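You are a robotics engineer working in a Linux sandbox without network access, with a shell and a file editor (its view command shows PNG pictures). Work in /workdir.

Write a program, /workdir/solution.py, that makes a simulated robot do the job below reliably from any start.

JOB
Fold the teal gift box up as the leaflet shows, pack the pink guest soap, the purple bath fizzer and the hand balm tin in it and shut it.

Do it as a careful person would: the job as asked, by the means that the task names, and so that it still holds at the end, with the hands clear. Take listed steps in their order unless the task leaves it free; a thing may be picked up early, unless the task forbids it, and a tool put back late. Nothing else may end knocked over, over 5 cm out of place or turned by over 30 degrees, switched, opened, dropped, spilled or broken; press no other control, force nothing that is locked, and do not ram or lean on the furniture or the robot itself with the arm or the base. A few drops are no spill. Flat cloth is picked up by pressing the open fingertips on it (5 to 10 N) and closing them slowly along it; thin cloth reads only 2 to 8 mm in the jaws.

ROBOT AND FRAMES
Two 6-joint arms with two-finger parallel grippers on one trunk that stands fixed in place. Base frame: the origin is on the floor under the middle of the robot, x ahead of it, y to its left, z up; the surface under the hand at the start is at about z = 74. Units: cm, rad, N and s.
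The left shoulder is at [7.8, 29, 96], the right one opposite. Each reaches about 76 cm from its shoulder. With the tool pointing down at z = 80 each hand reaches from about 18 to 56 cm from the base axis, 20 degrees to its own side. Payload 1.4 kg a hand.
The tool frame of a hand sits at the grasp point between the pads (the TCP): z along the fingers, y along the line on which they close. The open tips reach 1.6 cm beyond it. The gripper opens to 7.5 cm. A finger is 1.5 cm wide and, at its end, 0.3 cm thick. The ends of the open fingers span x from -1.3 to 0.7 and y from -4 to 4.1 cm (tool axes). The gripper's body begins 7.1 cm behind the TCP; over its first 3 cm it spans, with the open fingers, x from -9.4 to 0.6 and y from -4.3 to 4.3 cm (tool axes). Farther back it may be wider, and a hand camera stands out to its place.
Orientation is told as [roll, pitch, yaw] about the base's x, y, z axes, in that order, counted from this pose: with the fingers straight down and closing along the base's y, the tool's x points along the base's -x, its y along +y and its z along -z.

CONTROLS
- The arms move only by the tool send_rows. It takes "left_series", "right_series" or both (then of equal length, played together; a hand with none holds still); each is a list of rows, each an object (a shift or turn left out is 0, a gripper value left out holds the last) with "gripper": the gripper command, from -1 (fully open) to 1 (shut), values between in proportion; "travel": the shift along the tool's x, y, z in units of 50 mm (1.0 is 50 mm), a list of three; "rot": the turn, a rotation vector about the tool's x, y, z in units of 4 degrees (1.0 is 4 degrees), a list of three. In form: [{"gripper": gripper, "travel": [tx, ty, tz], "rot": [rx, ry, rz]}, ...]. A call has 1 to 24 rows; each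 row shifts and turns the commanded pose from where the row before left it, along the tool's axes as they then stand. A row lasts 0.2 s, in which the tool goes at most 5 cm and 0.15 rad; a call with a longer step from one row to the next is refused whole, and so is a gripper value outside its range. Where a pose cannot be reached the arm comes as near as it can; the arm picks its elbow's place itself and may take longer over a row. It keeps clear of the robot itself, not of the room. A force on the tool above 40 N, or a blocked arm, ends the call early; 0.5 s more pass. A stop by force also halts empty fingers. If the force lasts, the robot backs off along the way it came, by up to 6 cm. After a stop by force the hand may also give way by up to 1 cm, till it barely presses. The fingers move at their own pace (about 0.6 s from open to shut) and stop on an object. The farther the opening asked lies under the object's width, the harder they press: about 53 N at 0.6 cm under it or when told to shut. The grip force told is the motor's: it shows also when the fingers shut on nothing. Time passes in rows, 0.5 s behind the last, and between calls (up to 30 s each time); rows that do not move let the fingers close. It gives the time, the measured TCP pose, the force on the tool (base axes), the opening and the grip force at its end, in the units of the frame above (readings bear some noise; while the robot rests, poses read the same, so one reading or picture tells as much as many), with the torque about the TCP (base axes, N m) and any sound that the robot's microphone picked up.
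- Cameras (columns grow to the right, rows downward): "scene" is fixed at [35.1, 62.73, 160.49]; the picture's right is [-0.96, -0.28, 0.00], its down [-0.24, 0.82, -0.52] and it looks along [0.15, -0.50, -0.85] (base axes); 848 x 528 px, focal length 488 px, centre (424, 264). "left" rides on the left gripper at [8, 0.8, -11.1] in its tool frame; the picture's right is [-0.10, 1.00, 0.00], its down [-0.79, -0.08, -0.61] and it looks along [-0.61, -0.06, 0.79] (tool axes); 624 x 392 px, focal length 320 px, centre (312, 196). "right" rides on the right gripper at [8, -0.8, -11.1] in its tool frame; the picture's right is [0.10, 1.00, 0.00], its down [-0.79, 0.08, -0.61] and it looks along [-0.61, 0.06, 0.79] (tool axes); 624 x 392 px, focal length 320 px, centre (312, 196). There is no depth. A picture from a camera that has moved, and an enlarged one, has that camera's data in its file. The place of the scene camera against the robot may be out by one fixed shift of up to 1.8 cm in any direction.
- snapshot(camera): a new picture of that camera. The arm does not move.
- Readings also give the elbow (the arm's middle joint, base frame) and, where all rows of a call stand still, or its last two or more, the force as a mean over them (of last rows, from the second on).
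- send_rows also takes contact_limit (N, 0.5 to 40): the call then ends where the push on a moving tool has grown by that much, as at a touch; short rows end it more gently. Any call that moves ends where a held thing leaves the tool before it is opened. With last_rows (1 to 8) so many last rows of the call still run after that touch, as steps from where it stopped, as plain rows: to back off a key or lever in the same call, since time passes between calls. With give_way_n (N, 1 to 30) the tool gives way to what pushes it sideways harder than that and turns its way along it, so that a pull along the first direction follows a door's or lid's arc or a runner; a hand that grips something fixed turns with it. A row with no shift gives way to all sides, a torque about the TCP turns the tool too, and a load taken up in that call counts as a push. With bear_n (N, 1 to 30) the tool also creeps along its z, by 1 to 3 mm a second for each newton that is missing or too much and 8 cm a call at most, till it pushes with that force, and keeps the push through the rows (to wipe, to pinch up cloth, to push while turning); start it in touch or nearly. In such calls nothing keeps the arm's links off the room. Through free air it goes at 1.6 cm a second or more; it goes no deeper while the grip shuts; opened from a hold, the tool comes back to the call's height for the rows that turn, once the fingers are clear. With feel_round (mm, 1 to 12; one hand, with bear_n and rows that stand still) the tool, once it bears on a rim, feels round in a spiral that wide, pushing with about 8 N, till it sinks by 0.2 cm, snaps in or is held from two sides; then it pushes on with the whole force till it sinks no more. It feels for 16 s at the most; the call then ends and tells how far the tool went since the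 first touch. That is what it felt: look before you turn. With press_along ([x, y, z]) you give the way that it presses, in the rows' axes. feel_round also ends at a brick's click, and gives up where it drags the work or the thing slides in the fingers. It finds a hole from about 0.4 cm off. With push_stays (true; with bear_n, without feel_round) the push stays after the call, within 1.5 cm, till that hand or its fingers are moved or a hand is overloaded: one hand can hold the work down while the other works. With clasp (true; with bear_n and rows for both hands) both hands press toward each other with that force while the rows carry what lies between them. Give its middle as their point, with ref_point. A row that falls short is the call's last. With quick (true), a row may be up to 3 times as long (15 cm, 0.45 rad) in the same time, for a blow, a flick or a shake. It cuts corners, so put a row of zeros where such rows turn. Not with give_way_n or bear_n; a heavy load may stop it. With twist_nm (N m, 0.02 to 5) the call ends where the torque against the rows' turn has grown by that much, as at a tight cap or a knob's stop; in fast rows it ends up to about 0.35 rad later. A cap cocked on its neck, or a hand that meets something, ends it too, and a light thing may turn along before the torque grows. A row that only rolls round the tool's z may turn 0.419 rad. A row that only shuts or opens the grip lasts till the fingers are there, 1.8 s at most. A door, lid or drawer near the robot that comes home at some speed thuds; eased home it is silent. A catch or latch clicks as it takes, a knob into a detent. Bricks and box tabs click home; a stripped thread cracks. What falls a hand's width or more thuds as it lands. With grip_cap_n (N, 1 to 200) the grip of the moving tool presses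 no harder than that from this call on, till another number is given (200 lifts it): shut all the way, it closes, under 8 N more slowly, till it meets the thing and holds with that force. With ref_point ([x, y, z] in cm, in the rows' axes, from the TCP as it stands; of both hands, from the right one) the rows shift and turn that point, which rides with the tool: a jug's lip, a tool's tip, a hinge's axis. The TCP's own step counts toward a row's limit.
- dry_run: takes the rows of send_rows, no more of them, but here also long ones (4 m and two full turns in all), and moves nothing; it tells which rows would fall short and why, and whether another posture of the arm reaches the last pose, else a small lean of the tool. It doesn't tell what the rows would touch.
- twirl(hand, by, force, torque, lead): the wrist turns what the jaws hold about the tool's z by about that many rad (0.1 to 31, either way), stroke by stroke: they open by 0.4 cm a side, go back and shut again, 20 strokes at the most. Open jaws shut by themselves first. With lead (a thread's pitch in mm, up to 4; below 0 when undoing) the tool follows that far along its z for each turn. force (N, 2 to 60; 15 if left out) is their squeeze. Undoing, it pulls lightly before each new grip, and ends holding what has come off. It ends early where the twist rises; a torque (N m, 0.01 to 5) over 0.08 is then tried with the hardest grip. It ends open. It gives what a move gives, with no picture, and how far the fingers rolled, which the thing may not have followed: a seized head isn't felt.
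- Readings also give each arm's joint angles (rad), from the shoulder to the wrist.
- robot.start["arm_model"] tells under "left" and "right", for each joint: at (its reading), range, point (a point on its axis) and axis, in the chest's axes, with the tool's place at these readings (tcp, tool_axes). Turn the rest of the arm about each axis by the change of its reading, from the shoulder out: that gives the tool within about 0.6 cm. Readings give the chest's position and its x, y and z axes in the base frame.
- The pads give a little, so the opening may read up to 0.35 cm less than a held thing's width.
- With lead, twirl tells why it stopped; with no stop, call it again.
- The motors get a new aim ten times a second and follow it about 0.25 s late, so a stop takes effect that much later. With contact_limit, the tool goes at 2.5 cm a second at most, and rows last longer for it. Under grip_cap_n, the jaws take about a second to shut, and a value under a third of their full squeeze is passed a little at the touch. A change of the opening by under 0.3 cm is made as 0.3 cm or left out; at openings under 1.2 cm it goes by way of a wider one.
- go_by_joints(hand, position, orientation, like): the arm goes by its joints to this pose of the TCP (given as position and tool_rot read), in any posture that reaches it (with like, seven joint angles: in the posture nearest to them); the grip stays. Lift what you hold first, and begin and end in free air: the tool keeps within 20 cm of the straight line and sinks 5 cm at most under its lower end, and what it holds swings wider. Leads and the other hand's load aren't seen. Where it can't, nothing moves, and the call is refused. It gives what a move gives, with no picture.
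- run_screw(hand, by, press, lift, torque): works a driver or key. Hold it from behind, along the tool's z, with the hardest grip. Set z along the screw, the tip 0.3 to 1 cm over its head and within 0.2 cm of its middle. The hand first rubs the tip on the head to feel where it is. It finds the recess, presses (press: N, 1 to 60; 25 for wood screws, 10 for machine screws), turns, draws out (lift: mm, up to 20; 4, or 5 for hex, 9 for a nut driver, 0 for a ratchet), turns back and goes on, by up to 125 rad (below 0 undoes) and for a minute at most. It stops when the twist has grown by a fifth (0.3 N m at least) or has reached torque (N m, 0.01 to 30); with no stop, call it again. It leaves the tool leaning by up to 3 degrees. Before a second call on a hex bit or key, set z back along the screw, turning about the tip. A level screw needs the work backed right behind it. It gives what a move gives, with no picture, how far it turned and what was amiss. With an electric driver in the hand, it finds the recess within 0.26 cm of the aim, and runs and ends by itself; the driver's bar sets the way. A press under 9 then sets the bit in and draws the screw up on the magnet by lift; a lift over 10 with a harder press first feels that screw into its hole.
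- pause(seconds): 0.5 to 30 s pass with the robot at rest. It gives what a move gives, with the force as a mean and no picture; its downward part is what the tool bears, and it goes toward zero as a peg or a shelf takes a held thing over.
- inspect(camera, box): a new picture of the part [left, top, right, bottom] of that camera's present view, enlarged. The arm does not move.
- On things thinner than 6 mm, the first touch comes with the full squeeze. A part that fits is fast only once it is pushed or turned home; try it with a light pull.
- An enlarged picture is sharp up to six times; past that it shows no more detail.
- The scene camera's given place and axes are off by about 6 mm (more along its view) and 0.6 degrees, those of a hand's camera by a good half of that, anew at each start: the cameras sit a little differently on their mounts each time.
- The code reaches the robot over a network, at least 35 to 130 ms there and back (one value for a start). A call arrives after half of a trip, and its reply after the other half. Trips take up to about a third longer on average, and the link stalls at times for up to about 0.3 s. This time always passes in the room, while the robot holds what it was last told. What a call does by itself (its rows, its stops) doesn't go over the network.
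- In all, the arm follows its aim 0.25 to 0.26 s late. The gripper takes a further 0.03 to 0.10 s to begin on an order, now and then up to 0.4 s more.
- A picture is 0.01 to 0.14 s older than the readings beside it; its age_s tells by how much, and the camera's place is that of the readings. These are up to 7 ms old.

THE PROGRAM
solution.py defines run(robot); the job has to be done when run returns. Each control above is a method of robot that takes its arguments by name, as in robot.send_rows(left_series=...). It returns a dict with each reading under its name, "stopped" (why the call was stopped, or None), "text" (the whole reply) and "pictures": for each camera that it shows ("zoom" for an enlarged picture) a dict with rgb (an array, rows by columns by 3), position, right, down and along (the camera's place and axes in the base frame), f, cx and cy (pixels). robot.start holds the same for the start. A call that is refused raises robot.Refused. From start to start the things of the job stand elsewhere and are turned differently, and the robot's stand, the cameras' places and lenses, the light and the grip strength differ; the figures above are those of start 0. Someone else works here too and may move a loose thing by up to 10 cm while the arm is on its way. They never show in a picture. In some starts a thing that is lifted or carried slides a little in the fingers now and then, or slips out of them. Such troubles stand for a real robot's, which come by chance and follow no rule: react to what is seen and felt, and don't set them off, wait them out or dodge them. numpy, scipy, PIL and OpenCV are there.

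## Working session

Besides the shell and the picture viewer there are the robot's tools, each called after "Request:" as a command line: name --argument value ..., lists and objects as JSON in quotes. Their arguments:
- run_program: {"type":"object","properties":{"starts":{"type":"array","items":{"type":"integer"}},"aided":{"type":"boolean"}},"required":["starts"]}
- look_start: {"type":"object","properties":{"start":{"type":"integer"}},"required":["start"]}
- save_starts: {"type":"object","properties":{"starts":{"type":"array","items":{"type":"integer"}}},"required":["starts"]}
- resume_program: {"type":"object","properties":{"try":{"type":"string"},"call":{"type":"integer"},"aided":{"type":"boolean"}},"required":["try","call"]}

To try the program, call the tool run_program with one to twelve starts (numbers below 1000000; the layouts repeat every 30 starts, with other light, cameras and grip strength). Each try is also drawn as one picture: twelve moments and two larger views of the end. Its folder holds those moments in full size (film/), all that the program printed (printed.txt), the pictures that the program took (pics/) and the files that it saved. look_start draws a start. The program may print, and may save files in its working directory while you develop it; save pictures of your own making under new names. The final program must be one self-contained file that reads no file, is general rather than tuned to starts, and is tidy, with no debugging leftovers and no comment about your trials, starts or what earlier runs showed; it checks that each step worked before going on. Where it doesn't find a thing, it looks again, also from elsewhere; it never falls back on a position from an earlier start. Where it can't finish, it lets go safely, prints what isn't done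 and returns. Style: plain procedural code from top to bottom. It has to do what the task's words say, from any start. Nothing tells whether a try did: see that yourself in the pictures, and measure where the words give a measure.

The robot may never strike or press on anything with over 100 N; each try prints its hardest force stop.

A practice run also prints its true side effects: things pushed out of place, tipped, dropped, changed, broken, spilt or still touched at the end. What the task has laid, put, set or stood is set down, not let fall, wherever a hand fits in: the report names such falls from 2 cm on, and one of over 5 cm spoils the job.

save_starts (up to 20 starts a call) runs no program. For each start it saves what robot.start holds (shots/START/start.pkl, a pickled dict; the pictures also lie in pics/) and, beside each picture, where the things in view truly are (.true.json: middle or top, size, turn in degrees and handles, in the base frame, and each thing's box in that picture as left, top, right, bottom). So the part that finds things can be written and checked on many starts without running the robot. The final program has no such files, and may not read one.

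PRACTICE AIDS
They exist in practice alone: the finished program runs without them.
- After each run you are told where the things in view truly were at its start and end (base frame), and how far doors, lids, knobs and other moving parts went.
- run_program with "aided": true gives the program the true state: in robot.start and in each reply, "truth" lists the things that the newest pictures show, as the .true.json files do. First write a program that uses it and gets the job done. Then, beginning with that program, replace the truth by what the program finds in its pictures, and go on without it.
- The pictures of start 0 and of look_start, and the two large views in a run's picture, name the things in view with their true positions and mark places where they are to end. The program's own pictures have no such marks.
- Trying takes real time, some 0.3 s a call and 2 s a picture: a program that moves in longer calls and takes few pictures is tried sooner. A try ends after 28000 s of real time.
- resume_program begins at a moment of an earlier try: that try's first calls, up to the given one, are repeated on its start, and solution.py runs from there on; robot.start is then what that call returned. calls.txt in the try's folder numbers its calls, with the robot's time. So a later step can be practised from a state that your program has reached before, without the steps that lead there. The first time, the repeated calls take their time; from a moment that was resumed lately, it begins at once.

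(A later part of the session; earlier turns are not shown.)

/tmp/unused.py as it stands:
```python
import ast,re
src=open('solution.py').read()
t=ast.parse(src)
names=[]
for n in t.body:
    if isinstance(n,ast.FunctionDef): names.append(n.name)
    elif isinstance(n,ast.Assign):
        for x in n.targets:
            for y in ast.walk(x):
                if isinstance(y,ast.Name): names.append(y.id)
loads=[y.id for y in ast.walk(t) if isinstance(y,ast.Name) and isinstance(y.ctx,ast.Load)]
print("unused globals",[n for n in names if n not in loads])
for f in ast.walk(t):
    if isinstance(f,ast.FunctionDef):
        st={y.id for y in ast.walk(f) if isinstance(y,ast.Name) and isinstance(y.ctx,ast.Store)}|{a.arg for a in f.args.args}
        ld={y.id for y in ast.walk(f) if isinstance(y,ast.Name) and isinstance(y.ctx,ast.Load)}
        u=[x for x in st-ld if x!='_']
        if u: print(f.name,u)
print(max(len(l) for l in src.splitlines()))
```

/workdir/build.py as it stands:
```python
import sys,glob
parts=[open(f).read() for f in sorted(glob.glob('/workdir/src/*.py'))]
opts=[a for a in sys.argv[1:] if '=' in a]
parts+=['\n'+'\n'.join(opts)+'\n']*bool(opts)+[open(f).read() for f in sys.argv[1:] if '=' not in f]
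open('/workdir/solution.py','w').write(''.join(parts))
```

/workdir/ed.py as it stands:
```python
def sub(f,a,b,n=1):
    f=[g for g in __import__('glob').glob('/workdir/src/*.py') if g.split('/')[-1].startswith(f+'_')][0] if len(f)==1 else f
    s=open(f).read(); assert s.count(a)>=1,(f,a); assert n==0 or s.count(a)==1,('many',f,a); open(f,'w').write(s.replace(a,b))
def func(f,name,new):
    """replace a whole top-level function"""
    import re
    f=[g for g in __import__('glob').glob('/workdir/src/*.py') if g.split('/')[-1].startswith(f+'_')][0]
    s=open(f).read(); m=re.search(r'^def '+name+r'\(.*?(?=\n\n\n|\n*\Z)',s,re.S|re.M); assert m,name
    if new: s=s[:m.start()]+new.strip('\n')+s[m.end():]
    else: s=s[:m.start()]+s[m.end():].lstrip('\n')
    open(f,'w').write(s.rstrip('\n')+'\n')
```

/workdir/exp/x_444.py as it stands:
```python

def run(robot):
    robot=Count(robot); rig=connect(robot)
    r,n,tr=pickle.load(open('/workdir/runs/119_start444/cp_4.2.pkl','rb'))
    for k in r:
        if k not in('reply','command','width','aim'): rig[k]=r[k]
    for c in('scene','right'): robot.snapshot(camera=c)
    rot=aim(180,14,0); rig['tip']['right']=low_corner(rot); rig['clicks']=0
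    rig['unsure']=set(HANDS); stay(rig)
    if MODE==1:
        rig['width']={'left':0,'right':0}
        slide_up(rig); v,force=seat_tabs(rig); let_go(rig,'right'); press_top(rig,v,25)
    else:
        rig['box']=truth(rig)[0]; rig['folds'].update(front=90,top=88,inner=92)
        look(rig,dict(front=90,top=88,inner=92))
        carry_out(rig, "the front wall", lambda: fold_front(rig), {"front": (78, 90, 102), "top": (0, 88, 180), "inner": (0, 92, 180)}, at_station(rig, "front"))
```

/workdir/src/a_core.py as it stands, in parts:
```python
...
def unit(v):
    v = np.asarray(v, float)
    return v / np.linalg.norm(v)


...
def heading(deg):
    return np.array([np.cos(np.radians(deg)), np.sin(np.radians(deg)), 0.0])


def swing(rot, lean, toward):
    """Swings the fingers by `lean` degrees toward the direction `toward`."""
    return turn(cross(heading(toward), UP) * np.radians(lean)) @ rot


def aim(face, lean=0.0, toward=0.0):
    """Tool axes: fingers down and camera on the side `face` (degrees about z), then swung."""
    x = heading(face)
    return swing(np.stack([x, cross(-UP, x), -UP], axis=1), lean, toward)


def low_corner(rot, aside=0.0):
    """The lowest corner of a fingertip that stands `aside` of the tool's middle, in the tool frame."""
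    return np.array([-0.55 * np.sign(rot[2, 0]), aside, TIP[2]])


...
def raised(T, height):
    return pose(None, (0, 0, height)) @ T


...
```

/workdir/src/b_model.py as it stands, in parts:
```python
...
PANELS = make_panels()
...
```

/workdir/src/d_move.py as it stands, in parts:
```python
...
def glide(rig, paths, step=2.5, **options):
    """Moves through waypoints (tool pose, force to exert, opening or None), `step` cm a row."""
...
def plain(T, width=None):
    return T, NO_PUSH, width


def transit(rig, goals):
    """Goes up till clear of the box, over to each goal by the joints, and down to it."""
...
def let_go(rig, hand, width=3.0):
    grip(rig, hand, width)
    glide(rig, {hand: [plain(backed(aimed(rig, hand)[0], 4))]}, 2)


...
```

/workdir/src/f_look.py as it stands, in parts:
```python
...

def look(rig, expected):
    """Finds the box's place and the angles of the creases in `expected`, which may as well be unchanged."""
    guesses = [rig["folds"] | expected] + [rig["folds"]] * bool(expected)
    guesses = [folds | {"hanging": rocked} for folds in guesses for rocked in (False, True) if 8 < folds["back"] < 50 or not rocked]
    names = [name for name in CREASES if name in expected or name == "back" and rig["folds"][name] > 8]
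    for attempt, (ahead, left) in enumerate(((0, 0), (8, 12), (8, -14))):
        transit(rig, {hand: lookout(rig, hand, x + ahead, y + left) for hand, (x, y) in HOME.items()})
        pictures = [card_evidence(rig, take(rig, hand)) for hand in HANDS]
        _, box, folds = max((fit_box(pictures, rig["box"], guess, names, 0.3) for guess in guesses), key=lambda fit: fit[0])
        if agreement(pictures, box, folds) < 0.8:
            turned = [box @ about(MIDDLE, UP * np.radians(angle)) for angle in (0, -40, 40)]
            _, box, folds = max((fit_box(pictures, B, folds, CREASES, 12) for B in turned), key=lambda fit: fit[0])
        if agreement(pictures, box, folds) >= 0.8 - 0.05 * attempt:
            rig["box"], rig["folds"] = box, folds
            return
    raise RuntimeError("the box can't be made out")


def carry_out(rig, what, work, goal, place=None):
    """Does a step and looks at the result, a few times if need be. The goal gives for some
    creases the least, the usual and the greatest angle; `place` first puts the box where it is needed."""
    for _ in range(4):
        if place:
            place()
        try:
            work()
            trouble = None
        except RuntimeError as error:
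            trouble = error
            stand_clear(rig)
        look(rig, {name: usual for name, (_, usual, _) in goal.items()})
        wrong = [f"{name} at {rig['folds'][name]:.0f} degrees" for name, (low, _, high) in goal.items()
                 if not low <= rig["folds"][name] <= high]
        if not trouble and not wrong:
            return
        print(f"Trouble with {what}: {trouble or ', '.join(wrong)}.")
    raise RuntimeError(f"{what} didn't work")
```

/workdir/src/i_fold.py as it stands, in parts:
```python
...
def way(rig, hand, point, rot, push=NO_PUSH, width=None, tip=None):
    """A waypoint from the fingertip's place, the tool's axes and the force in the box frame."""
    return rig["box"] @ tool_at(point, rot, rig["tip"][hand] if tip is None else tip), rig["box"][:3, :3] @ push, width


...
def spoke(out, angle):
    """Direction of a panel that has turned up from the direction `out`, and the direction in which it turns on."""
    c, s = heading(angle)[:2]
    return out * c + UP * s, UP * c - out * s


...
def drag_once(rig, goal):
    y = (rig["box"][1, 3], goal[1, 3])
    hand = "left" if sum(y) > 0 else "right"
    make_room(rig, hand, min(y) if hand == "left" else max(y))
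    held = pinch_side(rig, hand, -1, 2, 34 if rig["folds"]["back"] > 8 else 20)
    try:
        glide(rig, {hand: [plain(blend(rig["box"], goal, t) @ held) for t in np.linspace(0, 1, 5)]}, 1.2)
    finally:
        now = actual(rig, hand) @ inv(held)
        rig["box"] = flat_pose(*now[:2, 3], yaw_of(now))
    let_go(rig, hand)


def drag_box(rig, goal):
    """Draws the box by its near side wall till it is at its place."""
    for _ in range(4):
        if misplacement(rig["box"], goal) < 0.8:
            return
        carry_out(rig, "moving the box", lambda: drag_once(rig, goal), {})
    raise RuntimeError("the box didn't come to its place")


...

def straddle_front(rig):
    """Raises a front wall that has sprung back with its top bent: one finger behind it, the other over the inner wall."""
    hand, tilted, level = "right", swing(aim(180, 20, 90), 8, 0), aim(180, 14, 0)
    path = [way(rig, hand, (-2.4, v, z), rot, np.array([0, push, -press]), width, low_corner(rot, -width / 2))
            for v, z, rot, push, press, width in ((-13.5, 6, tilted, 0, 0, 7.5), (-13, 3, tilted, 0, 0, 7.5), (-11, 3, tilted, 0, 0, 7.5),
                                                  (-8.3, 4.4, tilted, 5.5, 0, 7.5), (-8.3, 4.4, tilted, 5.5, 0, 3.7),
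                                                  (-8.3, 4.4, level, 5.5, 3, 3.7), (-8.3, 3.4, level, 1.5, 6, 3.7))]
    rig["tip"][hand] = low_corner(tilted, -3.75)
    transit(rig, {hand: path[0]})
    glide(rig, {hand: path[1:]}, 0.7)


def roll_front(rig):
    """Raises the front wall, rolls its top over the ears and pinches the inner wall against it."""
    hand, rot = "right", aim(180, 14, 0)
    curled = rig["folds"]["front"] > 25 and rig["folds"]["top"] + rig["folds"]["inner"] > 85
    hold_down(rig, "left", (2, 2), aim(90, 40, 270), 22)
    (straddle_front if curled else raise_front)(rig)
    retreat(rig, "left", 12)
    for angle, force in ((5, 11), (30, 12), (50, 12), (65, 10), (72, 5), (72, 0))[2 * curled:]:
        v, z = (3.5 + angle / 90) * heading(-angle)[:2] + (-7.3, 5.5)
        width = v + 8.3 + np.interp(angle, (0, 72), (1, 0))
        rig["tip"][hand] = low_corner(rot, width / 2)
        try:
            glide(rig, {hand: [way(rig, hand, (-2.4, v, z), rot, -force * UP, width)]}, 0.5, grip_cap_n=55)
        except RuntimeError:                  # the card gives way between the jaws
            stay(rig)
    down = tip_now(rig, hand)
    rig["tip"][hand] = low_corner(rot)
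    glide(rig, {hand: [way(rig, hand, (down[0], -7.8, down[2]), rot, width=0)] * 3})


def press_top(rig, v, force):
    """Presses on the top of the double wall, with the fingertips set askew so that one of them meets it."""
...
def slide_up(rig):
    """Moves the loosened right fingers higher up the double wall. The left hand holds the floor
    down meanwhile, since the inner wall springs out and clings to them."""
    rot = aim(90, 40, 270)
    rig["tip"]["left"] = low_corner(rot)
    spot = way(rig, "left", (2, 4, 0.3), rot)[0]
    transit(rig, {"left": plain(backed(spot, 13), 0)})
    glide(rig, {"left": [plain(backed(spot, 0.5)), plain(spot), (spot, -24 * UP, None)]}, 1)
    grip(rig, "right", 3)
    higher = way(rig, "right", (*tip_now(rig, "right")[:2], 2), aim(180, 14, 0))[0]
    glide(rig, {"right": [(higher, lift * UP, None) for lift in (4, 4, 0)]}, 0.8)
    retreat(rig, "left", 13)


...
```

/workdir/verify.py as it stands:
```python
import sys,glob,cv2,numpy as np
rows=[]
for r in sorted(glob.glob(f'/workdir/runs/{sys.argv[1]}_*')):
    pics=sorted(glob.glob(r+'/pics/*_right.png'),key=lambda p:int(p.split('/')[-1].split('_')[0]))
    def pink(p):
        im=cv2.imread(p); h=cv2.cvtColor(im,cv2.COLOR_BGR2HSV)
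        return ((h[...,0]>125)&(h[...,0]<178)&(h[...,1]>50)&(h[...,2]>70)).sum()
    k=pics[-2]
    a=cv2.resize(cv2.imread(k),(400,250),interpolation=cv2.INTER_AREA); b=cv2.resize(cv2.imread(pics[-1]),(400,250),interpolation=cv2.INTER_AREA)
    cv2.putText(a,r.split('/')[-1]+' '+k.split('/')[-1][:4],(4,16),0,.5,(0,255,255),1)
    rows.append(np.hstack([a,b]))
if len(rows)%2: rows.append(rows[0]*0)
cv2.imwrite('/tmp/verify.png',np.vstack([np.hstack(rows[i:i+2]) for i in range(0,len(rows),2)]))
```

Request:
resume_program --try "118_start444" --call 270 --aided true

```text
start 444: the program ran to its end; ended at 599 s after 19 calls; force stops 0; side effects: none; picture: runs/125_start444/film.png
truly, at the start (base frame, cm): teal gift box middle [37.8, 15.4, 74.1], turned -11.0 degrees; pink guest soap middle [31.9, -9.1, 75.2], turned -78.0 degrees; teal gift box inside top [37.9, 15.6, 74.3], turned -11.0 degrees; purple bath fizzer middle [23.6, -4.3, 75.1], turned 38.0 degrees; hand balm tin middle [47.2, -12.9, 75.0], turned 87.0 degrees; teal gift box left side middle [25.7, 17.7, 74.1], turned to 0.0 degrees (shut 90.0, open 0.0); teal gift box left front ear middle [23.8, 7.1, 74.1], turned to -0.0 degrees (shut 90.0, open 0.0); teal gift box front wall middle [35.9, 4.8, 74.1], turned to -0.0 degrees (shut 90.0, open 0.0); teal gift box wall top middle [35.3, 1.8, 74.1], turned to -0.0 degrees (shut 90.0, open 0.0); teal gift box left back ear middle [27.7, 28.2, 74.1], turned to 0.0 degrees (shut 90.0, open 0.0); teal gift box back wall middle [39.8, 26.1, 74.1], turned to -0.0 degrees (shut 90.0, open 0.0); teal gift box inner wall middle [34.8, -1.0, 74.1], turned to -0.0 degrees (shut 90.0, open 0.0); teal gift box right side middle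 [50.0, 13.2, 74.1], turned to 0.0 degrees (shut 90.0, open 0.0); teal gift box right front ear middle [48.0, 2.6, 74.1], turned to -0.0 degrees (shut 90.0, open 0.0); teal gift box right back ear middle [51.9, 23.8, 74.1], turned to 0.0 degrees (shut 90.0, open 0.0); teal gift box left lid wing middle [30.7, 38.6, 74.1], turned to 0.0 degrees (shut 90.0, open 0.0)
truly, at the end (base frame, cm): teal gift box middle [39.5, -6.1, 74.2], turned -7.0 degrees; pink guest soap middle [45.7, -37.2, 75.2], turned -180.0 degrees; teal gift box inside top [39.5, -6.0, 74.3], turned -7.0 degrees; hand balm tin middle [55.7, -37.5, 75.0], turned 76.0 degrees; teal gift box wall top middle [38.6, -13.9, 79.5], turned to 90.2 degrees (shut 90.0, open 0.0); teal gift box inner wall middle [38.6, -13.5, 76.8], turned to 89.1 degrees (shut 90.0, open 0.0); teal gift box front wall middle [38.5, -14.2, 76.8], turned to 89.5 degrees (shut 90.0, open 0.0); teal gift box left front ear middle [31.9, -13.1, 76.8], turned to 89.6 degrees (shut 90.0, open 0.0); teal gift box right front ear middle [45.2, -14.7, 76.8], turned to 89.6 degrees (shut 90.0, open 0.0); teal gift box left side middle [29.9, -5.0, 76.8], turned to 90.0 degrees (shut 90.0, open 0.0); teal gift box right side middle [49.1, -7.3, 76.8], turned to 90.0 degrees (shut 90.0, open 0.0); teal gift box left back ear middle [33.8, 2.6, 76.8], turned to 86.2 degrees (shut 90.0, open 0.0); teal gift box right back ear middle [47.1, 1.1, 76.8], turned to 85.3 degrees (shut 90.0, open 0.0); teal gift box back wall middle [40.8, 4.6, 74.2], turned to -0.0 degrees (shut 90.0, open 0.0); teal gift box left lid wing middle [30.9, 16.5, 74.2], turned to 1.3 degrees (shut 90.0, open 0.0); teal gift box lid flap middle [43.2, 24.6, 74.2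], turned to 0.2 degrees (shut 90.0, open 0.0)
truly, parts that move: teal gift box left side turns from 90 (shut) to 0 (open) degrees: 0 at the start, 0 to 90 on the way, 90 at the end; teal gift box left front ear turns from 90 (shut) to 0 (open) degrees: -0 at the start, -0 to 90 on the way, 89.6 at the end; teal gift box front wall turns from 90 (shut) to 0 (open) degrees: -0 at the start, -0 to 90.5 on the way, 89.5 at the end; teal gift box wall top turns from 90 (shut) to 0 (open) degrees: -0 at the start, -0 to 90.2 on the way, 90.2 at the end; teal gift box left back ear turns from 90 (shut) to 0 (open) degrees: 0 at the start, 0 to 86.3 on the way, 86.2 at the end; teal gift box back wall turns from 90 (shut) to 0 (open) degrees: -0 at the start, -0.3 to -0 on the way, -0 at the end; teal gift box inner wall turns from 90 (shut) to 0 (open) degrees: -0 at the start, -0 to 110.4 on the way, 89.1 at the end; teal gift box right side turns from 90 (shut) to 0 (open) degrees: 0 at the start, 0 to 90 on the way, 90 at the end
```

```bash
cd /workdir && d=$(ls -d runs/* | tail -1); echo $d; cut -c1-170 $d/steps.txt
```

```text
runs/125_start444
 576 slide_up:7 L[1.5 4.2 0.4] F[0. 0. -25.3] box[0.4 1.] 1 t0 front=90 inner=110 fe-=90 top=70 be+=85 fe+=90 side-=90 be-=86 side+=90
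 579 slide_up:10 R[-2.8 -7.1 2.2] F[-0.1 0. -1.] box[0.4 1.] 1 t0 
 581 retreat:2 L[1.6 12.7 10.] F[-0.3 0.4 1.4] box[0.4 1.] 1 t0 
 grip right 0.84
 583 seat_tabs:7 R[-2.8 -7.1 2.2] F[-0.5 0. -5.8] box[0.4 1.] 0 t0 
 584 seat_tabs:7 R[-2.8 -7.2 2.2] F[-0.6 0.3 -11.8] box[0.4 1.] 0 t0 inner=105 top=75
 SOUND 585.9 heard: click, click
 586 seat_tabs:7 R[-3.2 -7.3 0.9] F[-1.4 -0.8 -7.7] box[0.3 0.9] 0 t0 inner=99 top=81
 587 seat_tabs:10 R[-3.2 -7.2 0.9] F[-0.1 -0.2 0.4] box[0.3 0.9] 0 t0 
 589 let_go:2 R[-4.3 -7.3 4.5] F[-0.2 -0.4 1.7] box[0.3 0.9] 0 t0 
 597 press_top:5 R[-0. -7.2 5.6] F[-0.9 0.6 -25.6] box[0.3 0.9] 0 t0 inner=89 top=90
 599 press_top:6 R[-0. -7.3 8.6] F[0. 0.2 1.6] box[0.3 0.9] 0 t0 
```

```bash
cd /workdir && cat > /tmp/e.py <<'E'
from ed import *
sub('i','''    let_go(rig, hand)
    press_top(rig, v, np.clip(force + 4, 25, 28))
''','''    let_go(rig, hand, 3 if rig["clicks"] else 7.5)
    if rig["clicks"]:
        press_top(rig, v, np.clip(force + 4, 25, 28))
''')
func('i','straddle_front','''
def straddle_front(rig):
    """Raises a front wall that has sprung back with its top bent: one finger behind it, the other over the inner wall."""
    hand, tilted, level, begin = "right", swing(aim(180, 20, 90), 8, 0), aim(180, 14, 0), min(rig["folds"]["front"], 50)
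    rig["tip"][hand] = low_corner(tilted, -3.75)

    def behind(angle, gap, force):
        along, onward = spoke(heading(270), angle)
        _, v, z = PANELS["front"]["crease"] + 5.3 * along
        return way(rig, hand, (-2, v - gap, max(z - 1.2, 0.6)), tilted, force * unit(onward - along), 7.5)

    path = [behind(begin, 1.8, 0), behind(begin, 0, 0)] + [behind(a, 0, 6) for a in np.linspace(begin, 60, 5)]
    path += [way(rig, hand, (-2.4, -8.3, z), rot, np.array([0, push, -press]), width, low_corner(rot, -width / 2))
             for z, rot, push, press, width in ((4.4, tilted, 5.5, 0, 7.5), (4.4, tilted, 5.5, 0, 3.7),
                                                (4.4, level, 5.5, 3, 3.7), (3.4, level, 1.5, 6, 3.7))]
    transit(rig, {hand: plain(raised(path[0][0], 3), 7.5)})
    glide(rig, {hand: path}, 0.7)
''')
sub('i','''curled = rig["folds"]["front"] > 25 and rig["folds"]["top"] + rig["folds"]["inner"] > 85''','''curled = rig["folds"]["top"] + rig["folds"]["inner"] > 70''')
sub('f','''    for _ in range(4):
        if place:
            place()
        try:''','''    expected = {name: usual for name, (_, usual, _) in goal.items()}
    for attempt in range(4):
        seen = rig["box"]
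        if place:
            place()
        if attempt and expected and rig["box"] is not seen:       # a half-made fold may spring open as the box is moved
            look(rig, expected)
        try:''')
sub('f','''        look(rig, {name: usual for name, (_, usual, _) in goal.items()})
''','''        look(rig, expected)
''')
E
PYTHONPATH=. python3 /tmp/e.py; cat exp/x_split.py
python3 build.py MODE=2 harness.py exp/x_444.py
```

```text
@wrapf('glide')
def _(f,rig,paths,*a,**k):
    if callers().startswith(SPLIT) and len(paths)==1:
        (h,p),=paths.items()
        for w in p: f(rig,{h:[w]},*a,**k)
    else: f(rig,paths,*a,**k)
@wrapf('retreat')
def _(f,*a):
    raise SystemExit
```

Request:
resume_program --try "118_start444" --call 279 --aided true

```text
start 444: the program ran to its end; ended at 711 s after 74 calls; force stops 0; side effects: none; picture: runs/126_start444/film.png
truly, at the start (base frame, cm): teal gift box middle [37.8, 15.4, 74.1], turned -11.0 degrees; pink guest soap middle [31.9, -9.1, 75.2], turned -78.0 degrees; teal gift box inside top [37.9, 15.6, 74.3], turned -11.0 degrees; purple bath fizzer middle [23.6, -4.3, 75.1], turned 38.0 degrees; hand balm tin middle [47.2, -12.9, 75.0], turned 87.0 degrees; teal gift box left side middle [25.7, 17.7, 74.1], turned to 0.0 degrees (shut 90.0, open 0.0); teal gift box left front ear middle [23.8, 7.1, 74.1], turned to -0.0 degrees (shut 90.0, open 0.0); teal gift box front wall middle [35.9, 4.8, 74.1], turned to -0.0 degrees (shut 90.0, open 0.0); teal gift box wall top middle [35.3, 1.8, 74.1], turned to -0.0 degrees (shut 90.0, open 0.0); teal gift box left back ear middle [27.7, 28.2, 74.1], turned to 0.0 degrees (shut 90.0, open 0.0); teal gift box back wall middle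 [39.8, 26.1, 74.1], turned to -0.0 degrees (shut 90.0, open 0.0); teal gift box inner wall middle [34.8, -1.0, 74.1], turned to -0.0 degrees (shut 90.0, open 0.0); teal gift box right side middle [50.0, 13.2, 74.1], turned to 0.0 degrees (shut 90.0, open 0.0); teal gift box right front ear middle [48.0, 2.6, 74.1], turned to -0.0 degrees (shut 90.0, open 0.0); teal gift box right back ear middle [51.9, 23.8, 74.1], turned to 0.0 degrees (shut 90.0, open 0.0); teal gift box left lid wing middle [30.7, 38.6, 74.1], turned to 0.0 degrees (shut 90.0, open 0.0)
truly, at the end (base frame, cm): teal gift box middle [38.7, -6.4, 74.2], turned -8.0 degrees; pink guest soap middle [45.7, -37.2, 75.2], turned -180.0 degrees; teal gift box inside top [38.7, -6.2, 74.3], turned -8.0 degrees; purple bath fizzer middle [35.8, -37.3, 75.1], turned -35.0 degrees; hand balm tin middle [55.7, -37.5, 75.0], turned 76.0 degrees; teal gift box left side middle [29.1, -5.0, 76.8], turned to 89.3 degrees (shut 90.0, open 0.0); teal gift box wall top middle [37.6, -14.2, 79.4], turned to 90.7 degrees (shut 90.0, open 0.0); teal gift box left back ear middle [33.1, 2.5, 76.8], turned to 85.6 degrees (shut 90.0, open 0.0); teal gift box inner wall middle [37.6, -13.8, 76.8], turned to 88.5 degrees (shut 90.0, open 0.0); teal gift box front wall middle [37.5, -14.5, 76.8], turned to 89.5 degrees (shut 90.0, open 0.0); teal gift box left lid wing middle [30.5, 16.4, 74.2], turned to 1.1 degrees (shut 90.0, open 0.0); teal gift box right front ear middle [44.2, -15.1, 76.8], turned to 89.6 degrees (shut 90.0, open 0.0); teal gift box lid flap middle [43.0, 24.3, 74.2], turned to 0.2 degrees (shut 90.0, open 0.0); teal gift box lid middle [41.6, 14.5, 74.1], turned to 0.0 degrees (shut 90.0, open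 0.0); teal gift box back wall middle [40.2, 4.3, 74.2], turned to -0.0 degrees (shut 90.0, open 0.0); teal gift box right back ear middle [46.5, 0.7, 76.8], turned to 83.5 degrees (shut 90.0, open 0.0)
truly, parts that move: teal gift box left side turns from 90 (shut) to 0 (open) degrees: 0 at the start, 0 to 90 on the way, 89.3 at the end; teal gift box left front ear turns from 90 (shut) to 0 (open) degrees: -0 at the start, -0 to 91.7 on the way, 89.6 at the end; teal gift box front wall turns from 90 (shut) to 0 (open) degrees: -0 at the start, -0 to 90.5 on the way, 89.5 at the end; teal gift box wall top turns from 90 (shut) to 0 (open) degrees: -0 at the start, -0 to 90.7 on the way, 90.7 at the end; teal gift box left back ear turns from 90 (shut) to 0 (open) degrees: 0 at the start, 0 to 86.3 on the way, 85.6 at the end; teal gift box back wall turns from 90 (shut) to 0 (open) degrees: -0 at the start, -1 to 0.8 on the way, -0 at the end; teal gift box inner wall turns from 90 (shut) to 0 (open) degrees: -0 at the start, -0 to 110.4 on the way, 88.5 at the end; teal gift box right side turns from 90 (shut) to 0 (open) degrees: 0 at the start, 0 to 90 on the way, 89.3 at the end
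Trouble with the front wall: the inner wall didn't come down.
```

Request:
resume_program --try "118_start444" --call 296 --aided true

```text
start 444: the program ran to its end; ended at 706 s after 53 calls; force stops 0; side effects: none; picture: runs/127_start444/film.png
truly, at the start (base frame, cm): teal gift box middle [37.8, 15.4, 74.1], turned -11.0 degrees; pink guest soap middle [31.9, -9.1, 75.2], turned -78.0 degrees; teal gift box inside top [37.9, 15.6, 74.3], turned -11.0 degrees; purple bath fizzer middle [23.6, -4.3, 75.1], turned 38.0 degrees; hand balm tin middle [47.2, -12.9, 75.0], turned 87.0 degrees; teal gift box left side middle [25.7, 17.7, 74.1], turned to 0.0 degrees (shut 90.0, open 0.0); teal gift box left front ear middle [23.8, 7.1, 74.1], turned to -0.0 degrees (shut 90.0, open 0.0); teal gift box front wall middle [35.9, 4.8, 74.1], turned to -0.0 degrees (shut 90.0, open 0.0); teal gift box wall top middle [35.3, 1.8, 74.1], turned to -0.0 degrees (shut 90.0, open 0.0); teal gift box left back ear middle [27.7, 28.2, 74.1], turned to 0.0 degrees (shut 90.0, open 0.0); teal gift box back wall middle [39.8, 26.1, 74.1], turned to -0.0 degrees (shut 90.0, open 0.0); teal gift box inner wall middle [34.8, -1.0, 74.1], turned to -0.0 degrees (shut 90.0, open 0.0); teal gift box right side middle [50.0, 13.2, 74.1], turned to 0.0 degrees (shut 90.0, open 0.0); teal gift box right front ear middle [48.0, 2.6, 74.1], turned to -0.0 degrees (shut 90.0, open 0.0); teal gift box right back ear middle [51.9, 23.8, 74.1], turned to 0.0 degrees (shut 90.0, open 0.0); teal gift box left lid wing middle [30.7, 38.6, 74.1], turned to 0.0 degrees (shut 90.0, open 0.0)
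truly, at the end (base frame, cm): teal gift box middle [39.0, -6.7, 74.2], turned -8.0 degrees; pink guest soap middle [45.7, -37.2, 75.2], turned -180.0 degrees; teal gift box inside top [39.0, -6.5, 74.3], turned -8.0 degrees; purple bath fizzer middle [35.8, -37.3, 75.1], turned -35.0 degrees; hand balm tin middle [55.7, -37.5, 75.0], turned 76.0 degrees; teal gift box left side middle [29.4, -5.3, 76.8], turned to 89.3 degrees (shut 90.0, open 0.0); teal gift box wall top middle [37.8, -14.5, 79.4], turned to 90.7 degrees (shut 90.0, open 0.0); teal gift box left back ear middle [33.5, 2.3, 76.8], turned to 85.6 degrees (shut 90.0, open 0.0); teal gift box inner wall middle [37.9, -14.1, 76.8], turned to 88.5 degrees (shut 90.0, open 0.0); teal gift box front wall middle [37.8, -14.8, 76.8], turned to 89.5 degrees (shut 90.0, open 0.0); teal gift box left lid wing middle [31.0, 16.2, 74.2], turned to 1.1 degrees (shut 90.0, open 0.0); teal gift box lid flap middle [43.5, 23.9, 74.2], turned to 0.3 degrees (shut 90.0, open 0.0); teal gift box lid middle [42.1, 14.2, 74.1], turned to 0.0 degrees (shut 90.0, open 0.0); teal gift box back wall middle [40.6, 4.0, 74.2], turned to -0.0 degrees (shut 90.0, open 0.0); teal gift box right back ear middle [46.9, 0.4, 76.8], turned to 83.6 degrees (shut 90.0, open 0.0); teal gift box right side middle [48.6, -8.1, 76.8], turned to 89.3 degrees (shut 90.0, open 0.0)
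truly, parts that move: teal gift box left side turns from 90 (shut) to 0 (open) degrees: 0 at the start, 0 to 90 on the way, 89.3 at the end; teal gift box left front ear turns from 90 (shut) to 0 (open) degrees: -0 at the start, -0 to 91.5 on the way, 89.6 at the end; teal gift box front wall turns from 90 (shut) to 0 (open) degrees: -0 at the start, -0 to 90.5 on the way, 89.5 at the end; teal gift box wall top turns from 90 (shut) to 0 (open) degrees: -0 at the start, -0 to 90.7 on the way, 90.7 at the end; teal gift box left back ear turns from 90 (shut) to 0 (open) degrees: 0 at the start, 0 to 86 on the way, 85.6 at the end; teal gift box back wall turns from 90 (shut) to 0 (open) degrees: -0 at the start, -1 to 0.8 on the way, -0 at the end; teal gift box inner wall turns from 90 (shut) to 0 (open) degrees: -0 at the start, -0 to 109 on the way, 88.5 at the end; teal gift box right side turns from 90 (shut) to 0 (open) degrees: 0 at the start, 0 to 90 on the way, 89.3 at the end
```

```bash
cd /workdir && for d in $(ls -d runs/* | tail -2); do echo $d; cut -c1-150 $d/steps.txt | grep -v "pinch\|let_go\|drag_once" | head -60; done
```

```text
runs/126_start444
 look7 [35.6 -7.2] 40 ag0.97 err[-0.3 0.1] -0.1 top=88/71 inner=92/104 front=90/89
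CP 0.1 call 7 t588 the front wall
 grip right 0.24
 look16 [39.4 -7.2] -7 ag0.92 err[-0.3 -0.3] -0.8 top=88/52 inner=92/65 front=90/51
 612 fold_front:9 R[-0. -8.4 2.4] F[0.2 1.7 -3.] box[0.2 2.] 1 t0 top=62 fe-=83 inner=70 front=10
 grip right 0.2
 615 retreat:2 R[-1.9 -7.8 9.9] F[-0.1 -0.4 1.9] box[0.4 5.5] -0 t0 top=44 inner=54 front=17
 look24 [40.3 -1.9] -8 ag0.95 err[-0.2 -0.1] -0.9 top=6/44 inner=96/54 front=16/17
!! Trouble with the front wall: the inner wall didn't come down.
 grip right 0.24
 look34 [39.6 -6.5] -8 ag0.95 err[-0.2 -0.2] -0.4 top=6/44 inner=96/54
 look37 [39.6 -6.4] -8 ag0.95 err[-0.2 -0.1] -0.4 top=6/44 inner=96/54 front=14/17
 648 hold_down:8 L[1.9 2.2 0.5] F[-0.1 -0. -23.3] box[0.2 0.1] 0 t0 
 659 straddle_front:15 R[-2.7 -10.2 3.] F[-0.7 1.4 -3.] box[0.2 0.3] -1 t0 side-=87 top=63 fe-=90 inner=73 front=89 fe+=90
 661 retreat:2 L[1.7 10. 9.2] F[-0.2 0.4 1.7] box[0.2 0.6] 0 t0 inner=74
 663 roll_front:12 R[-4.5 -6.5 0.3] F[-0.3 -0.7 -0.9] box[-1.2 -1.4] 0 t0 top=66 inner=80
 664 roll_front:12 R[-4.4 -6.9 0.2] F[0.3 -0.1 -3.] box[-1.1 -1.] 1 t0 top=70 inner=90
 666 roll_front:12 R[-3.8 -7. 0.3] F[0.3 -0.1 0.8] box[-0.8 -0.4] 1 t0 top=73 inner=92
 667 roll_front:12 R[-3. -6.3 1.] F[0.3 -0.2 2.] box[0.2 0.] 1 t2 
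 668 roll_front:17 R[-3.3 -7.9 0.7] F[0.1 -0.2 1.9] box[-0.2 0.3] 0 t1 side-=88 inner=109
 grip right 0.83
 670 seat_tabs:7 R[-3.6 -8. 0.4] F[-0.2 -0. -4.2] box[-0.4 0.1] 0 t0 
 672 seat_tabs:7 R[-3.6 -8. 0.2] F[-0.4 0.2 -11.4] box[-0.4 0.1] 0 t0 top=78 inner=102
 673 seat_tabs:7 R[-3.6 -8. 0.2] F[-0.6 0.3 -16.] box[-0.4 0.1] 0 t0 
 674 seat_tabs:7 R[-3.5 -8. 0.2] F[-0.7 0.4 -19.9] box[-0.4 0.1] 0 t0 
 676 seat_tabs:7 R[-3.6 -8. 0.2] F[-0.9 0.5 -23.7] box[-0.4 0.1] 0 t0 
 677 seat_tabs:7 R[-3.7 -8.2 0.1] F[-1.2 0.4 -27.5] box[-0.4 0.1] 0 t0 
 678 seat_tabs:10 R[-3.6 -8. 0.2] F[0.2 -0. -1.1] box[-0.4 0.1] 0 t0 
 685 slide_up:7 L[1.6 4.2 0.4] F[0.2 -0.1 -25.5] box[-0.4 0.1] 0 t0 
 688 slide_up:10 R[-3.7 -8.1 2.2] F[0.1 0.1 -1.] box[-0.4 0.1] 0 t0 inner=100
 690 retreat:2 L[1.6 12.6 10.] F[-0.3 0.4 1.3] box[-0.4 0.1] 0 t0 be+=84
 grip right 0.85
 692 seat_tabs:7 R[-3.6 -8. 2.1] F[-0.5 -0. -5.4] box[-0.4 0.] 0 t0 
 694 seat_tabs:7 R[-3.6 -8.1 2.2] F[-0.7 0.2 -11.5] box[-0.4 0.] 0 t0 top=80
 SOUND 694.9 heard: click, click
 695 seat_tabs:7 R[-3.9 -8.3 1.3] F[-1.4 -0.5 -9.6] box[-0.4 -0.1] 0 t0 
 696 seat_tabs:10 R[-3.9 -8.1 1.2] F[-0.2 -0.3 0.3] box[-0.4 -0.1] 0 t0 
 706 press_top:5 R[-0.3 -8.1 5.6] F[-0.8 0.5 -25.3] box[-0.4 -0.1] 0 t0 top=91 inner=89 front=90
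 708 press_top:6 R[-0.2 -8. 8.7] F[0. -0. 1.4] box[-0.4 -0.1] 0 t0 
 look74 [38.8 -6.5] -8 ag0.96 err[-0.3 -0.1] -0.4 top=89/91 inner=108/88 front=90/90
runs/127_start444
 look7 [40.2 -2.1] -8 ag0.95 err[-0.2 -0.2] 0.0 inner=92/52 top=10/44 front=14/16
CP 0.1 call 7 t618 the front wall
 grip right 0.24
 look16 [39.7 -6.6] -8 ag0.95 err[-0.2 -0.2] -0.7 inner=92/52 top=10/44
 642 hold_down:8 L[1.9 2. 0.5] F[0. -0. -22.9] box[0.2 0.2] 1 t0 
 654 straddle_front:15 R[-2.8 -10.1 2.9] F[-0.4 1.3 -2.5] box[0.2 0.4] -0 t0 fe-=89 side-=87 inner=74 top=64 front=87 fe+=89
 656 retreat:2 L[1.6 10. 9.2] F[-0.2 0.5 1.6] box[0.2 0.6] -0 t0 
 658 roll_front:12 R[-4.4 -6.4 0.3] F[-0.4 -0.8 -0.7] box[-1. -1.4] 1 t0 inner=80 top=67
 659 roll_front:12 R[-4.4 -7. 0.2] F[0.4 0.2 -3.] box[-1.1 -1.] 1 t0 inner=89 top=70 front=90
 660 roll_front:12 R[-3.8 -6.9 0.3] F[0.3 -0.2 0.9] box[-0.7 -0.5] 2 t0 inner=91 top=74
 662 roll_front:12 R[-2.9 -6.2 1.] F[0.1 -0.2 2.2] box[0.2 0.1] 2 t2 
 663 roll_front:17 R[-3.1 -7.9 0.7] F[0. -0. 1.6] box[0.1 0.3] 1 t1 inner=109 top=71
 grip right 0.83
 665 seat_tabs:7 R[-3.4 -8.1 0.4] F[-0.3 -0.1 -3.9] box[-0.2 0.1] 1 t0 
 666 seat_tabs:7 R[-3.3 -8.1 0.3] F[-0.3 0.3 -12.] box[-0.2 0.1] 1 t0 inner=104 top=76
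 668 seat_tabs:7 R[-3.3 -8. 0.2] F[-0.7 0.3 -15.3] box[-0.2 0.1] 1 t0 side-=89 inner=101 top=79
 669 seat_tabs:7 R[-3.3 -8.1 0.2] F[-0.6 0.6 -20.5] box[-0.2 0.1] 1 t0 
 671 seat_tabs:7 R[-3.4 -8.1 0.2] F[-0.9 0.5 -23.9] box[-0.2 0.1] 1 t0 
 672 seat_tabs:7 R[-3.6 -8.2 0.] F[-1.1 0.5 -27.6] box[-0.2 0.1] 1 t0 
 673 seat_tabs:10 R[-3.5 -8. 0.2] F[0.2 -0. -1.1] box[-0.2 0.1] 1 t0 
 680 slide_up:7 L[1.6 4.2 0.4] F[0.3 -0.4 -25.6] box[-0.2 0.1] 1 t0 
 682 slide_up:10 R[-3.3 -8. 2.2] F[-0.1 0.1 -1.] box[-0.2 0.1] 1 t0 
 685 retreat:2 L[1.7 12.7 10.] F[-0.5 0.4 1.7] box[-0.2 0.1] 1 t0 
 grip right 0.85
 687 seat_tabs:7 R[-3.3 -8. 2.1] F[-0.5 0. -5.5] box[-0.2 0.1] 1 t0 
 688 seat_tabs:7 R[-3.3 -8. 2.1] F[-0.6 0.3 -11.6] box[-0.2 0.1] 1 t0 
 SOUND 689.7 heard: click, click
 690 seat_tabs:7 R[-3.6 -8.3 1.] F[-1.5 -0.7 -7.8] box[-0.2 -0.2] 1 t0 inner=99 top=81
 691 seat_tabs:10 R[-3.6 -8.3 0.9] F[0.1 -0.1 0.1] box[-0.2 -0.2] 1 t0 
 700 press_top:5 R[-0.1 -8.1 5.6] F[-0.9 0.6 -25.4] box[-0.2 -0.2] 1 t0 inner=89 top=91
 703 press_top:6 R[-0.2 -8.1 8.7] F[0.1 0. 1.3] box[-0.2 -0.2] 1 t0 
 look53 [39.1 -6.8] -8 ag0.95 err[-0.3 -0.1] -0.8 inner=91/88 top=107/91 front=90/90
```

```bash
cd /workdir && sed -i 's/rig\["folds"\]\["inner"\] > 70/rig["folds"]["inner"] > 85/' src/i_fold.py && python3 build.py MODE=2 harness.py exp/x_444.py
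```

```text
(no output)
```

Request:
resume_program --try "118_start444" --call 288 --aided true

```text
start 444: the program ran to its end; ended at 676 s after 44 calls; force stops 0; side effects: none; picture: runs/128_start444/film.png
truly, at the start (base frame, cm): teal gift box middle [37.8, 15.4, 74.1], turned -11.0 degrees; pink guest soap middle [31.9, -9.1, 75.2], turned -78.0 degrees; teal gift box inside top [37.9, 15.6, 74.3], turned -11.0 degrees; purple bath fizzer middle [23.6, -4.3, 75.1], turned 38.0 degrees; hand balm tin middle [47.2, -12.9, 75.0], turned 87.0 degrees; teal gift box left side middle [25.7, 17.7, 74.1], turned to 0.0 degrees (shut 90.0, open 0.0); teal gift box left front ear middle [23.8, 7.1, 74.1], turned to -0.0 degrees (shut 90.0, open 0.0); teal gift box front wall middle [35.9, 4.8, 74.1], turned to -0.0 degrees (shut 90.0, open 0.0); teal gift box wall top middle [35.3, 1.8, 74.1], turned to -0.0 degrees (shut 90.0, open 0.0); teal gift box left back ear middle [27.7, 28.2, 74.1], turned to 0.0 degrees (shut 90.0, open 0.0); teal gift box back wall middle [39.8, 26.1, 74.1], turned to -0.0 degrees (shut 90.0, open 0.0); teal gift box inner wall middle [34.8, -1.0, 74.1], turned to -0.0 degrees (shut 90.0, open 0.0); teal gift box right side middle [50.0, 13.2, 74.1], turned to 0.0 degrees (shut 90.0, open 0.0); teal gift box right front ear middle [48.0, 2.6, 74.1], turned to -0.0 degrees (shut 90.0, open 0.0); teal gift box right back ear middle [51.9, 23.8, 74.1], turned to 0.0 degrees (shut 90.0, open 0.0); teal gift box left lid wing middle [30.7, 38.6, 74.1], turned to 0.0 degrees (shut 90.0, open 0.0)
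truly, at the end (base frame, cm): teal gift box middle [38.6, -7.3, 74.2], turned -7.0 degrees; pink guest soap middle [45.7, -37.2, 75.2], turned -180.0 degrees; teal gift box inside top [38.6, -7.1, 74.3], turned -7.0 degrees; purple bath fizzer middle [35.8, -37.3, 75.1], turned -35.0 degrees; hand balm tin middle [55.7, -37.5, 75.0], turned 76.0 degrees; teal gift box left side middle [29.0, -6.1, 76.8], turned to 89.5 degrees (shut 90.0, open 0.0); teal gift box wall top middle [37.6, -15.1, 79.4], turned to 91.7 degrees (shut 90.0, open 0.0); teal gift box left back ear middle [32.9, 1.5, 76.8], turned to 85.8 degrees (shut 90.0, open 0.0); teal gift box inner wall middle [37.6, -14.7, 76.8], turned to 87.5 degrees (shut 90.0, open 0.0); teal gift box left lid wing middle [30.2, 15.4, 74.2], turned to 1.1 degrees (shut 90.0, open 0.0); teal gift box front wall middle [37.5, -15.4, 76.8], turned to 89.5 degrees (shut 90.0, open 0.0); teal gift box right front ear middle [44.3, -15.9, 76.8], turned to 89.6 degrees (shut 90.0, open 0.0); teal gift box lid flap middle [42.6, 23.4, 74.2], turned to 0.3 degrees (shut 90.0, open 0.0); teal gift box back wall middle [40.0, 3.4, 74.2], turned to -0.0 degrees (shut 90.0, open 0.0); teal gift box lid middle [41.3, 13.6, 74.1], turned to 0.0 degrees (shut 90.0, open 0.0); teal gift box right back ear middle [46.4, 0.1, 76.8], turned to 80.6 degrees (shut 90.0, open 0.0)
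truly, parts that move: teal gift box left side turns from 90 (shut) to 0 (open) degrees: 0 at the start, 0 to 90 on the way, 89.5 at the end; teal gift box left front ear turns from 90 (shut) to 0 (open) degrees: -0 at the start, -0 to 90.3 on the way, 89.6 at the end; teal gift box front wall turns from 90 (shut) to 0 (open) degrees: -0 at the start, -0 to 90.5 on the way, 89.5 at the end; teal gift box wall top turns from 90 (shut) to 0 (open) degrees: -0 at the start, -0 to 91.7 on the way, 91.7 at the end; teal gift box left back ear turns from 90 (shut) to 0 (open) degrees: 0 at the start, 0 to 86 on the way, 85.8 at the end; teal gift box back wall turns from 90 (shut) to 0 (open) degrees: -0 at the start, -0.4 to 0.8 on the way, -0 at the end; teal gift box inner wall turns from 90 (shut) to 0 (open) degrees: -0 at the start, -0 to 107.7 on the way, 87.5 at the end; teal gift box right side turns from 90 (shut) to 0 (open) degrees: 0 at the start, 0 to 90 on the way, 89.5 at the end
```

```bash
cd /workdir && for d in $(ls -d runs/* | tail -1); do echo $d; cut -c1-150 $d/steps.txt | grep -v "pinch\|let_go\|drag_once" | head -60; done; python3 build.py; python3 /tmp/unused.py; python3 verify.py 118
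```

```text
runs/128_start444
 look7 [39.4 -7.2] -7 ag0.95 err[-0.2 -0.1] -0.7 inner=42/65 top=72/52 front=48/51
CP 0.1 call 7 t607 the front wall
 615 hold_down:8 L[1.9 2. 0.5] F[0.1 -0.1 -23.] box[0.2 0.1] 1 t0 side-=89 fe-=86 inner=65 be-=86 top=52 front=51 fe+=87 be+=85 side+=90
 625 straddle_front:15 R[-2.8 -10.3 3.] F[-0. 1.5 -3.6] box[0.2 0.3] -0 t0 fe-=90 inner=73 top=64 front=88 fe+=90
 627 retreat:2 L[1.8 9.8 9.3] F[-0.1 0.6 1.6] box[0.1 0.7] -0 t0 front=86
 628 roll_front:12 R[-4.3 -6.2 0.4] F[-0.3 -0.8 -1.5] box[-0.9 -1.1] -0 t0 inner=80 top=67
 630 roll_front:12 R[-4.3 -6.8 0.2] F[0.1 -0.2 -2.5] box[-1.1 -0.8] 1 t0 inner=90 top=71 front=89
 631 roll_front:12 R[-4.1 -7.1 0.3] F[0.7 -0. 0.5] box[-0.8 -0.5] 2 t0 inner=92 top=74
 632 roll_front:12 R[-2.9 -6.3 0.9] F[0.1 -0.1 2.6] box[0.2 0.1] 2 t2 
 633 roll_front:17 R[-3.2 -7.9 0.7] F[0.1 0. 1.2] box[-0. 0.3] 1 t0 inner=108
 grip right 0.85
 635 seat_tabs:7 R[-3.5 -8.2 0.3] F[-0.5 -0.1 -3.3] box[-0.3 0.] 1 t0 
 636 seat_tabs:7 R[-3.5 -8.1 0.3] F[-0.3 0.5 -12.8] box[-0.3 0.] 1 t0 
 638 seat_tabs:7 R[-3.5 -8.1 0.3] F[-0.5 0.5 -16.3] box[-0.3 0.] 1 t0 
 639 seat_tabs:7 R[-3.5 -8.1 0.3] F[-0.6 0.7 -20.6] box[-0.3 0.] 1 t0 
 640 seat_tabs:7 R[-3.5 -8.1 0.3] F[-0.9 0.7 -24.4] box[-0.3 0.] 1 t0 
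 642 seat_tabs:7 R[-3.6 -8.3 0.2] F[-1.3 0.6 -27.4] box[-0.3 0.] 1 t0 
 643 seat_tabs:10 R[-3.6 -8. 0.3] F[0.1 -0.1 -0.8] box[-0.3 -0.1] 1 t0 
 650 slide_up:7 L[1.8 4.3 0.5] F[-0. -0.1 -25.8] box[-0.3 -0.1] 1 t0 be+=83
 652 slide_up:10 R[-3.4 -8.2 2.3] F[-0.1 0.2 -1.7] box[-0.3 -0.1] 1 t0 inner=104
 655 retreat:2 L[1.8 12.8 9.9] F[-0.2 0.3 1.2] box[-0.3 -0.1] 1 t0 be+=81
 grip right 0.85
 657 seat_tabs:7 R[-3.5 -8.2 2.2] F[-0.4 0. -5.6] box[-0.3 -0.2] 1 t0 top=76
 658 seat_tabs:7 R[-3.5 -8.2 2.2] F[-0.7 0.3 -11.4] box[-0.3 -0.2] 1 t0 inner=102 top=78
 SOUND 659.7 heard: click, click
 660 seat_tabs:7 R[-3.6 -8.3 1.4] F[-1.4 -0.3 -10.4] box[-0.3 -0.2] 1 t0 inner=100 top=81
 661 seat_tabs:10 R[-3.6 -8.4 1.4] F[0. -0. -0.] box[-0.3 -0.2] 1 t0 
 670 press_top:5 R[-0.2 -8.1 5.6] F[-0.8 0.5 -25.5] box[-0.3 -0.2] 1 t0 inner=88 top=92 front=90
 673 press_top:6 R[-0.2 -8.3 8.7] F[-0.1 0. 1.7] box[-0.3 -0.2] 1 t0 
 look44 [38.7 -7.5] -7 ag0.96 err[-0.3 -0.2] -0.7 inner=92/88 top=106/92 front=91/90
unused globals ['run']
139
```

View /tmp/verify.png

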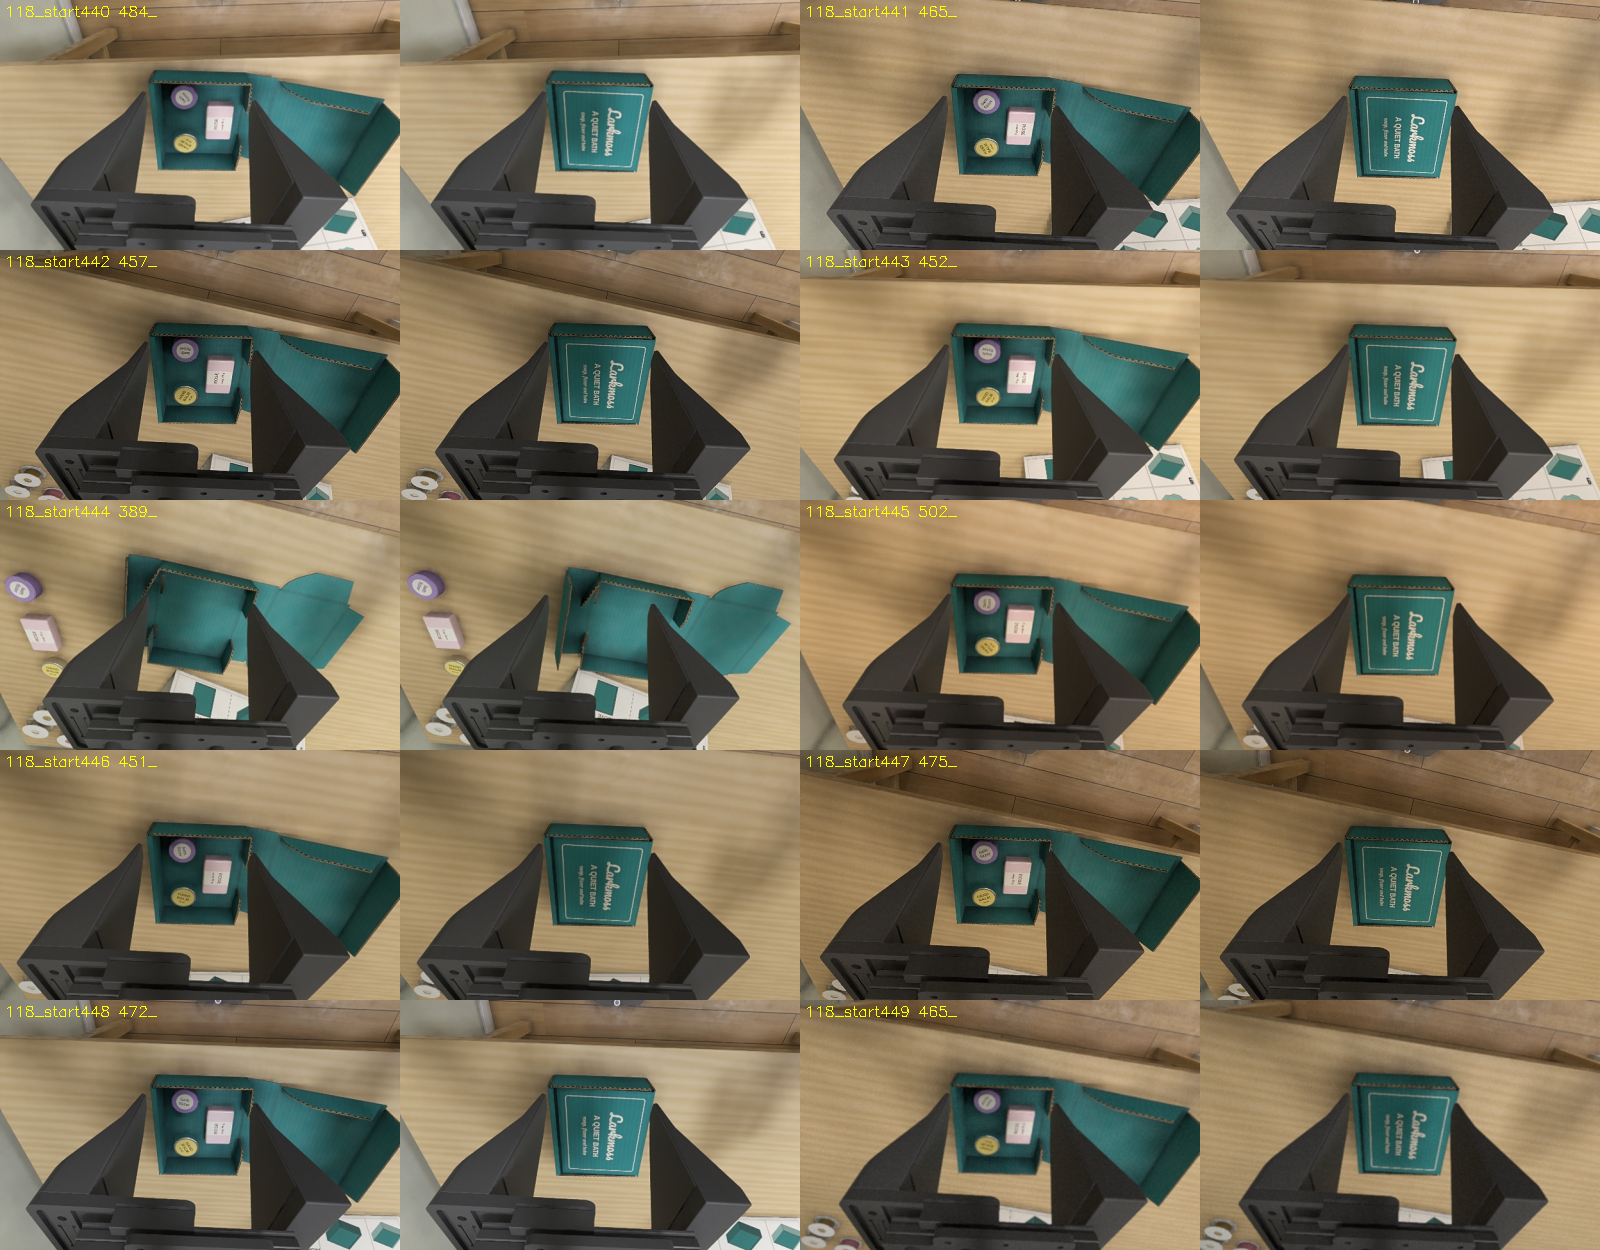

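```bash
cd /workdir && sed -i 's/spot = way(rig, "left", (2, 4, 0.3), rot)/spot = way(rig, "left", (0, 4, 0.3), rot)/' src/i_fold.py && python3 build.py MODE=1 harness.py exp/x_444.py
```

```text
(no output)
```

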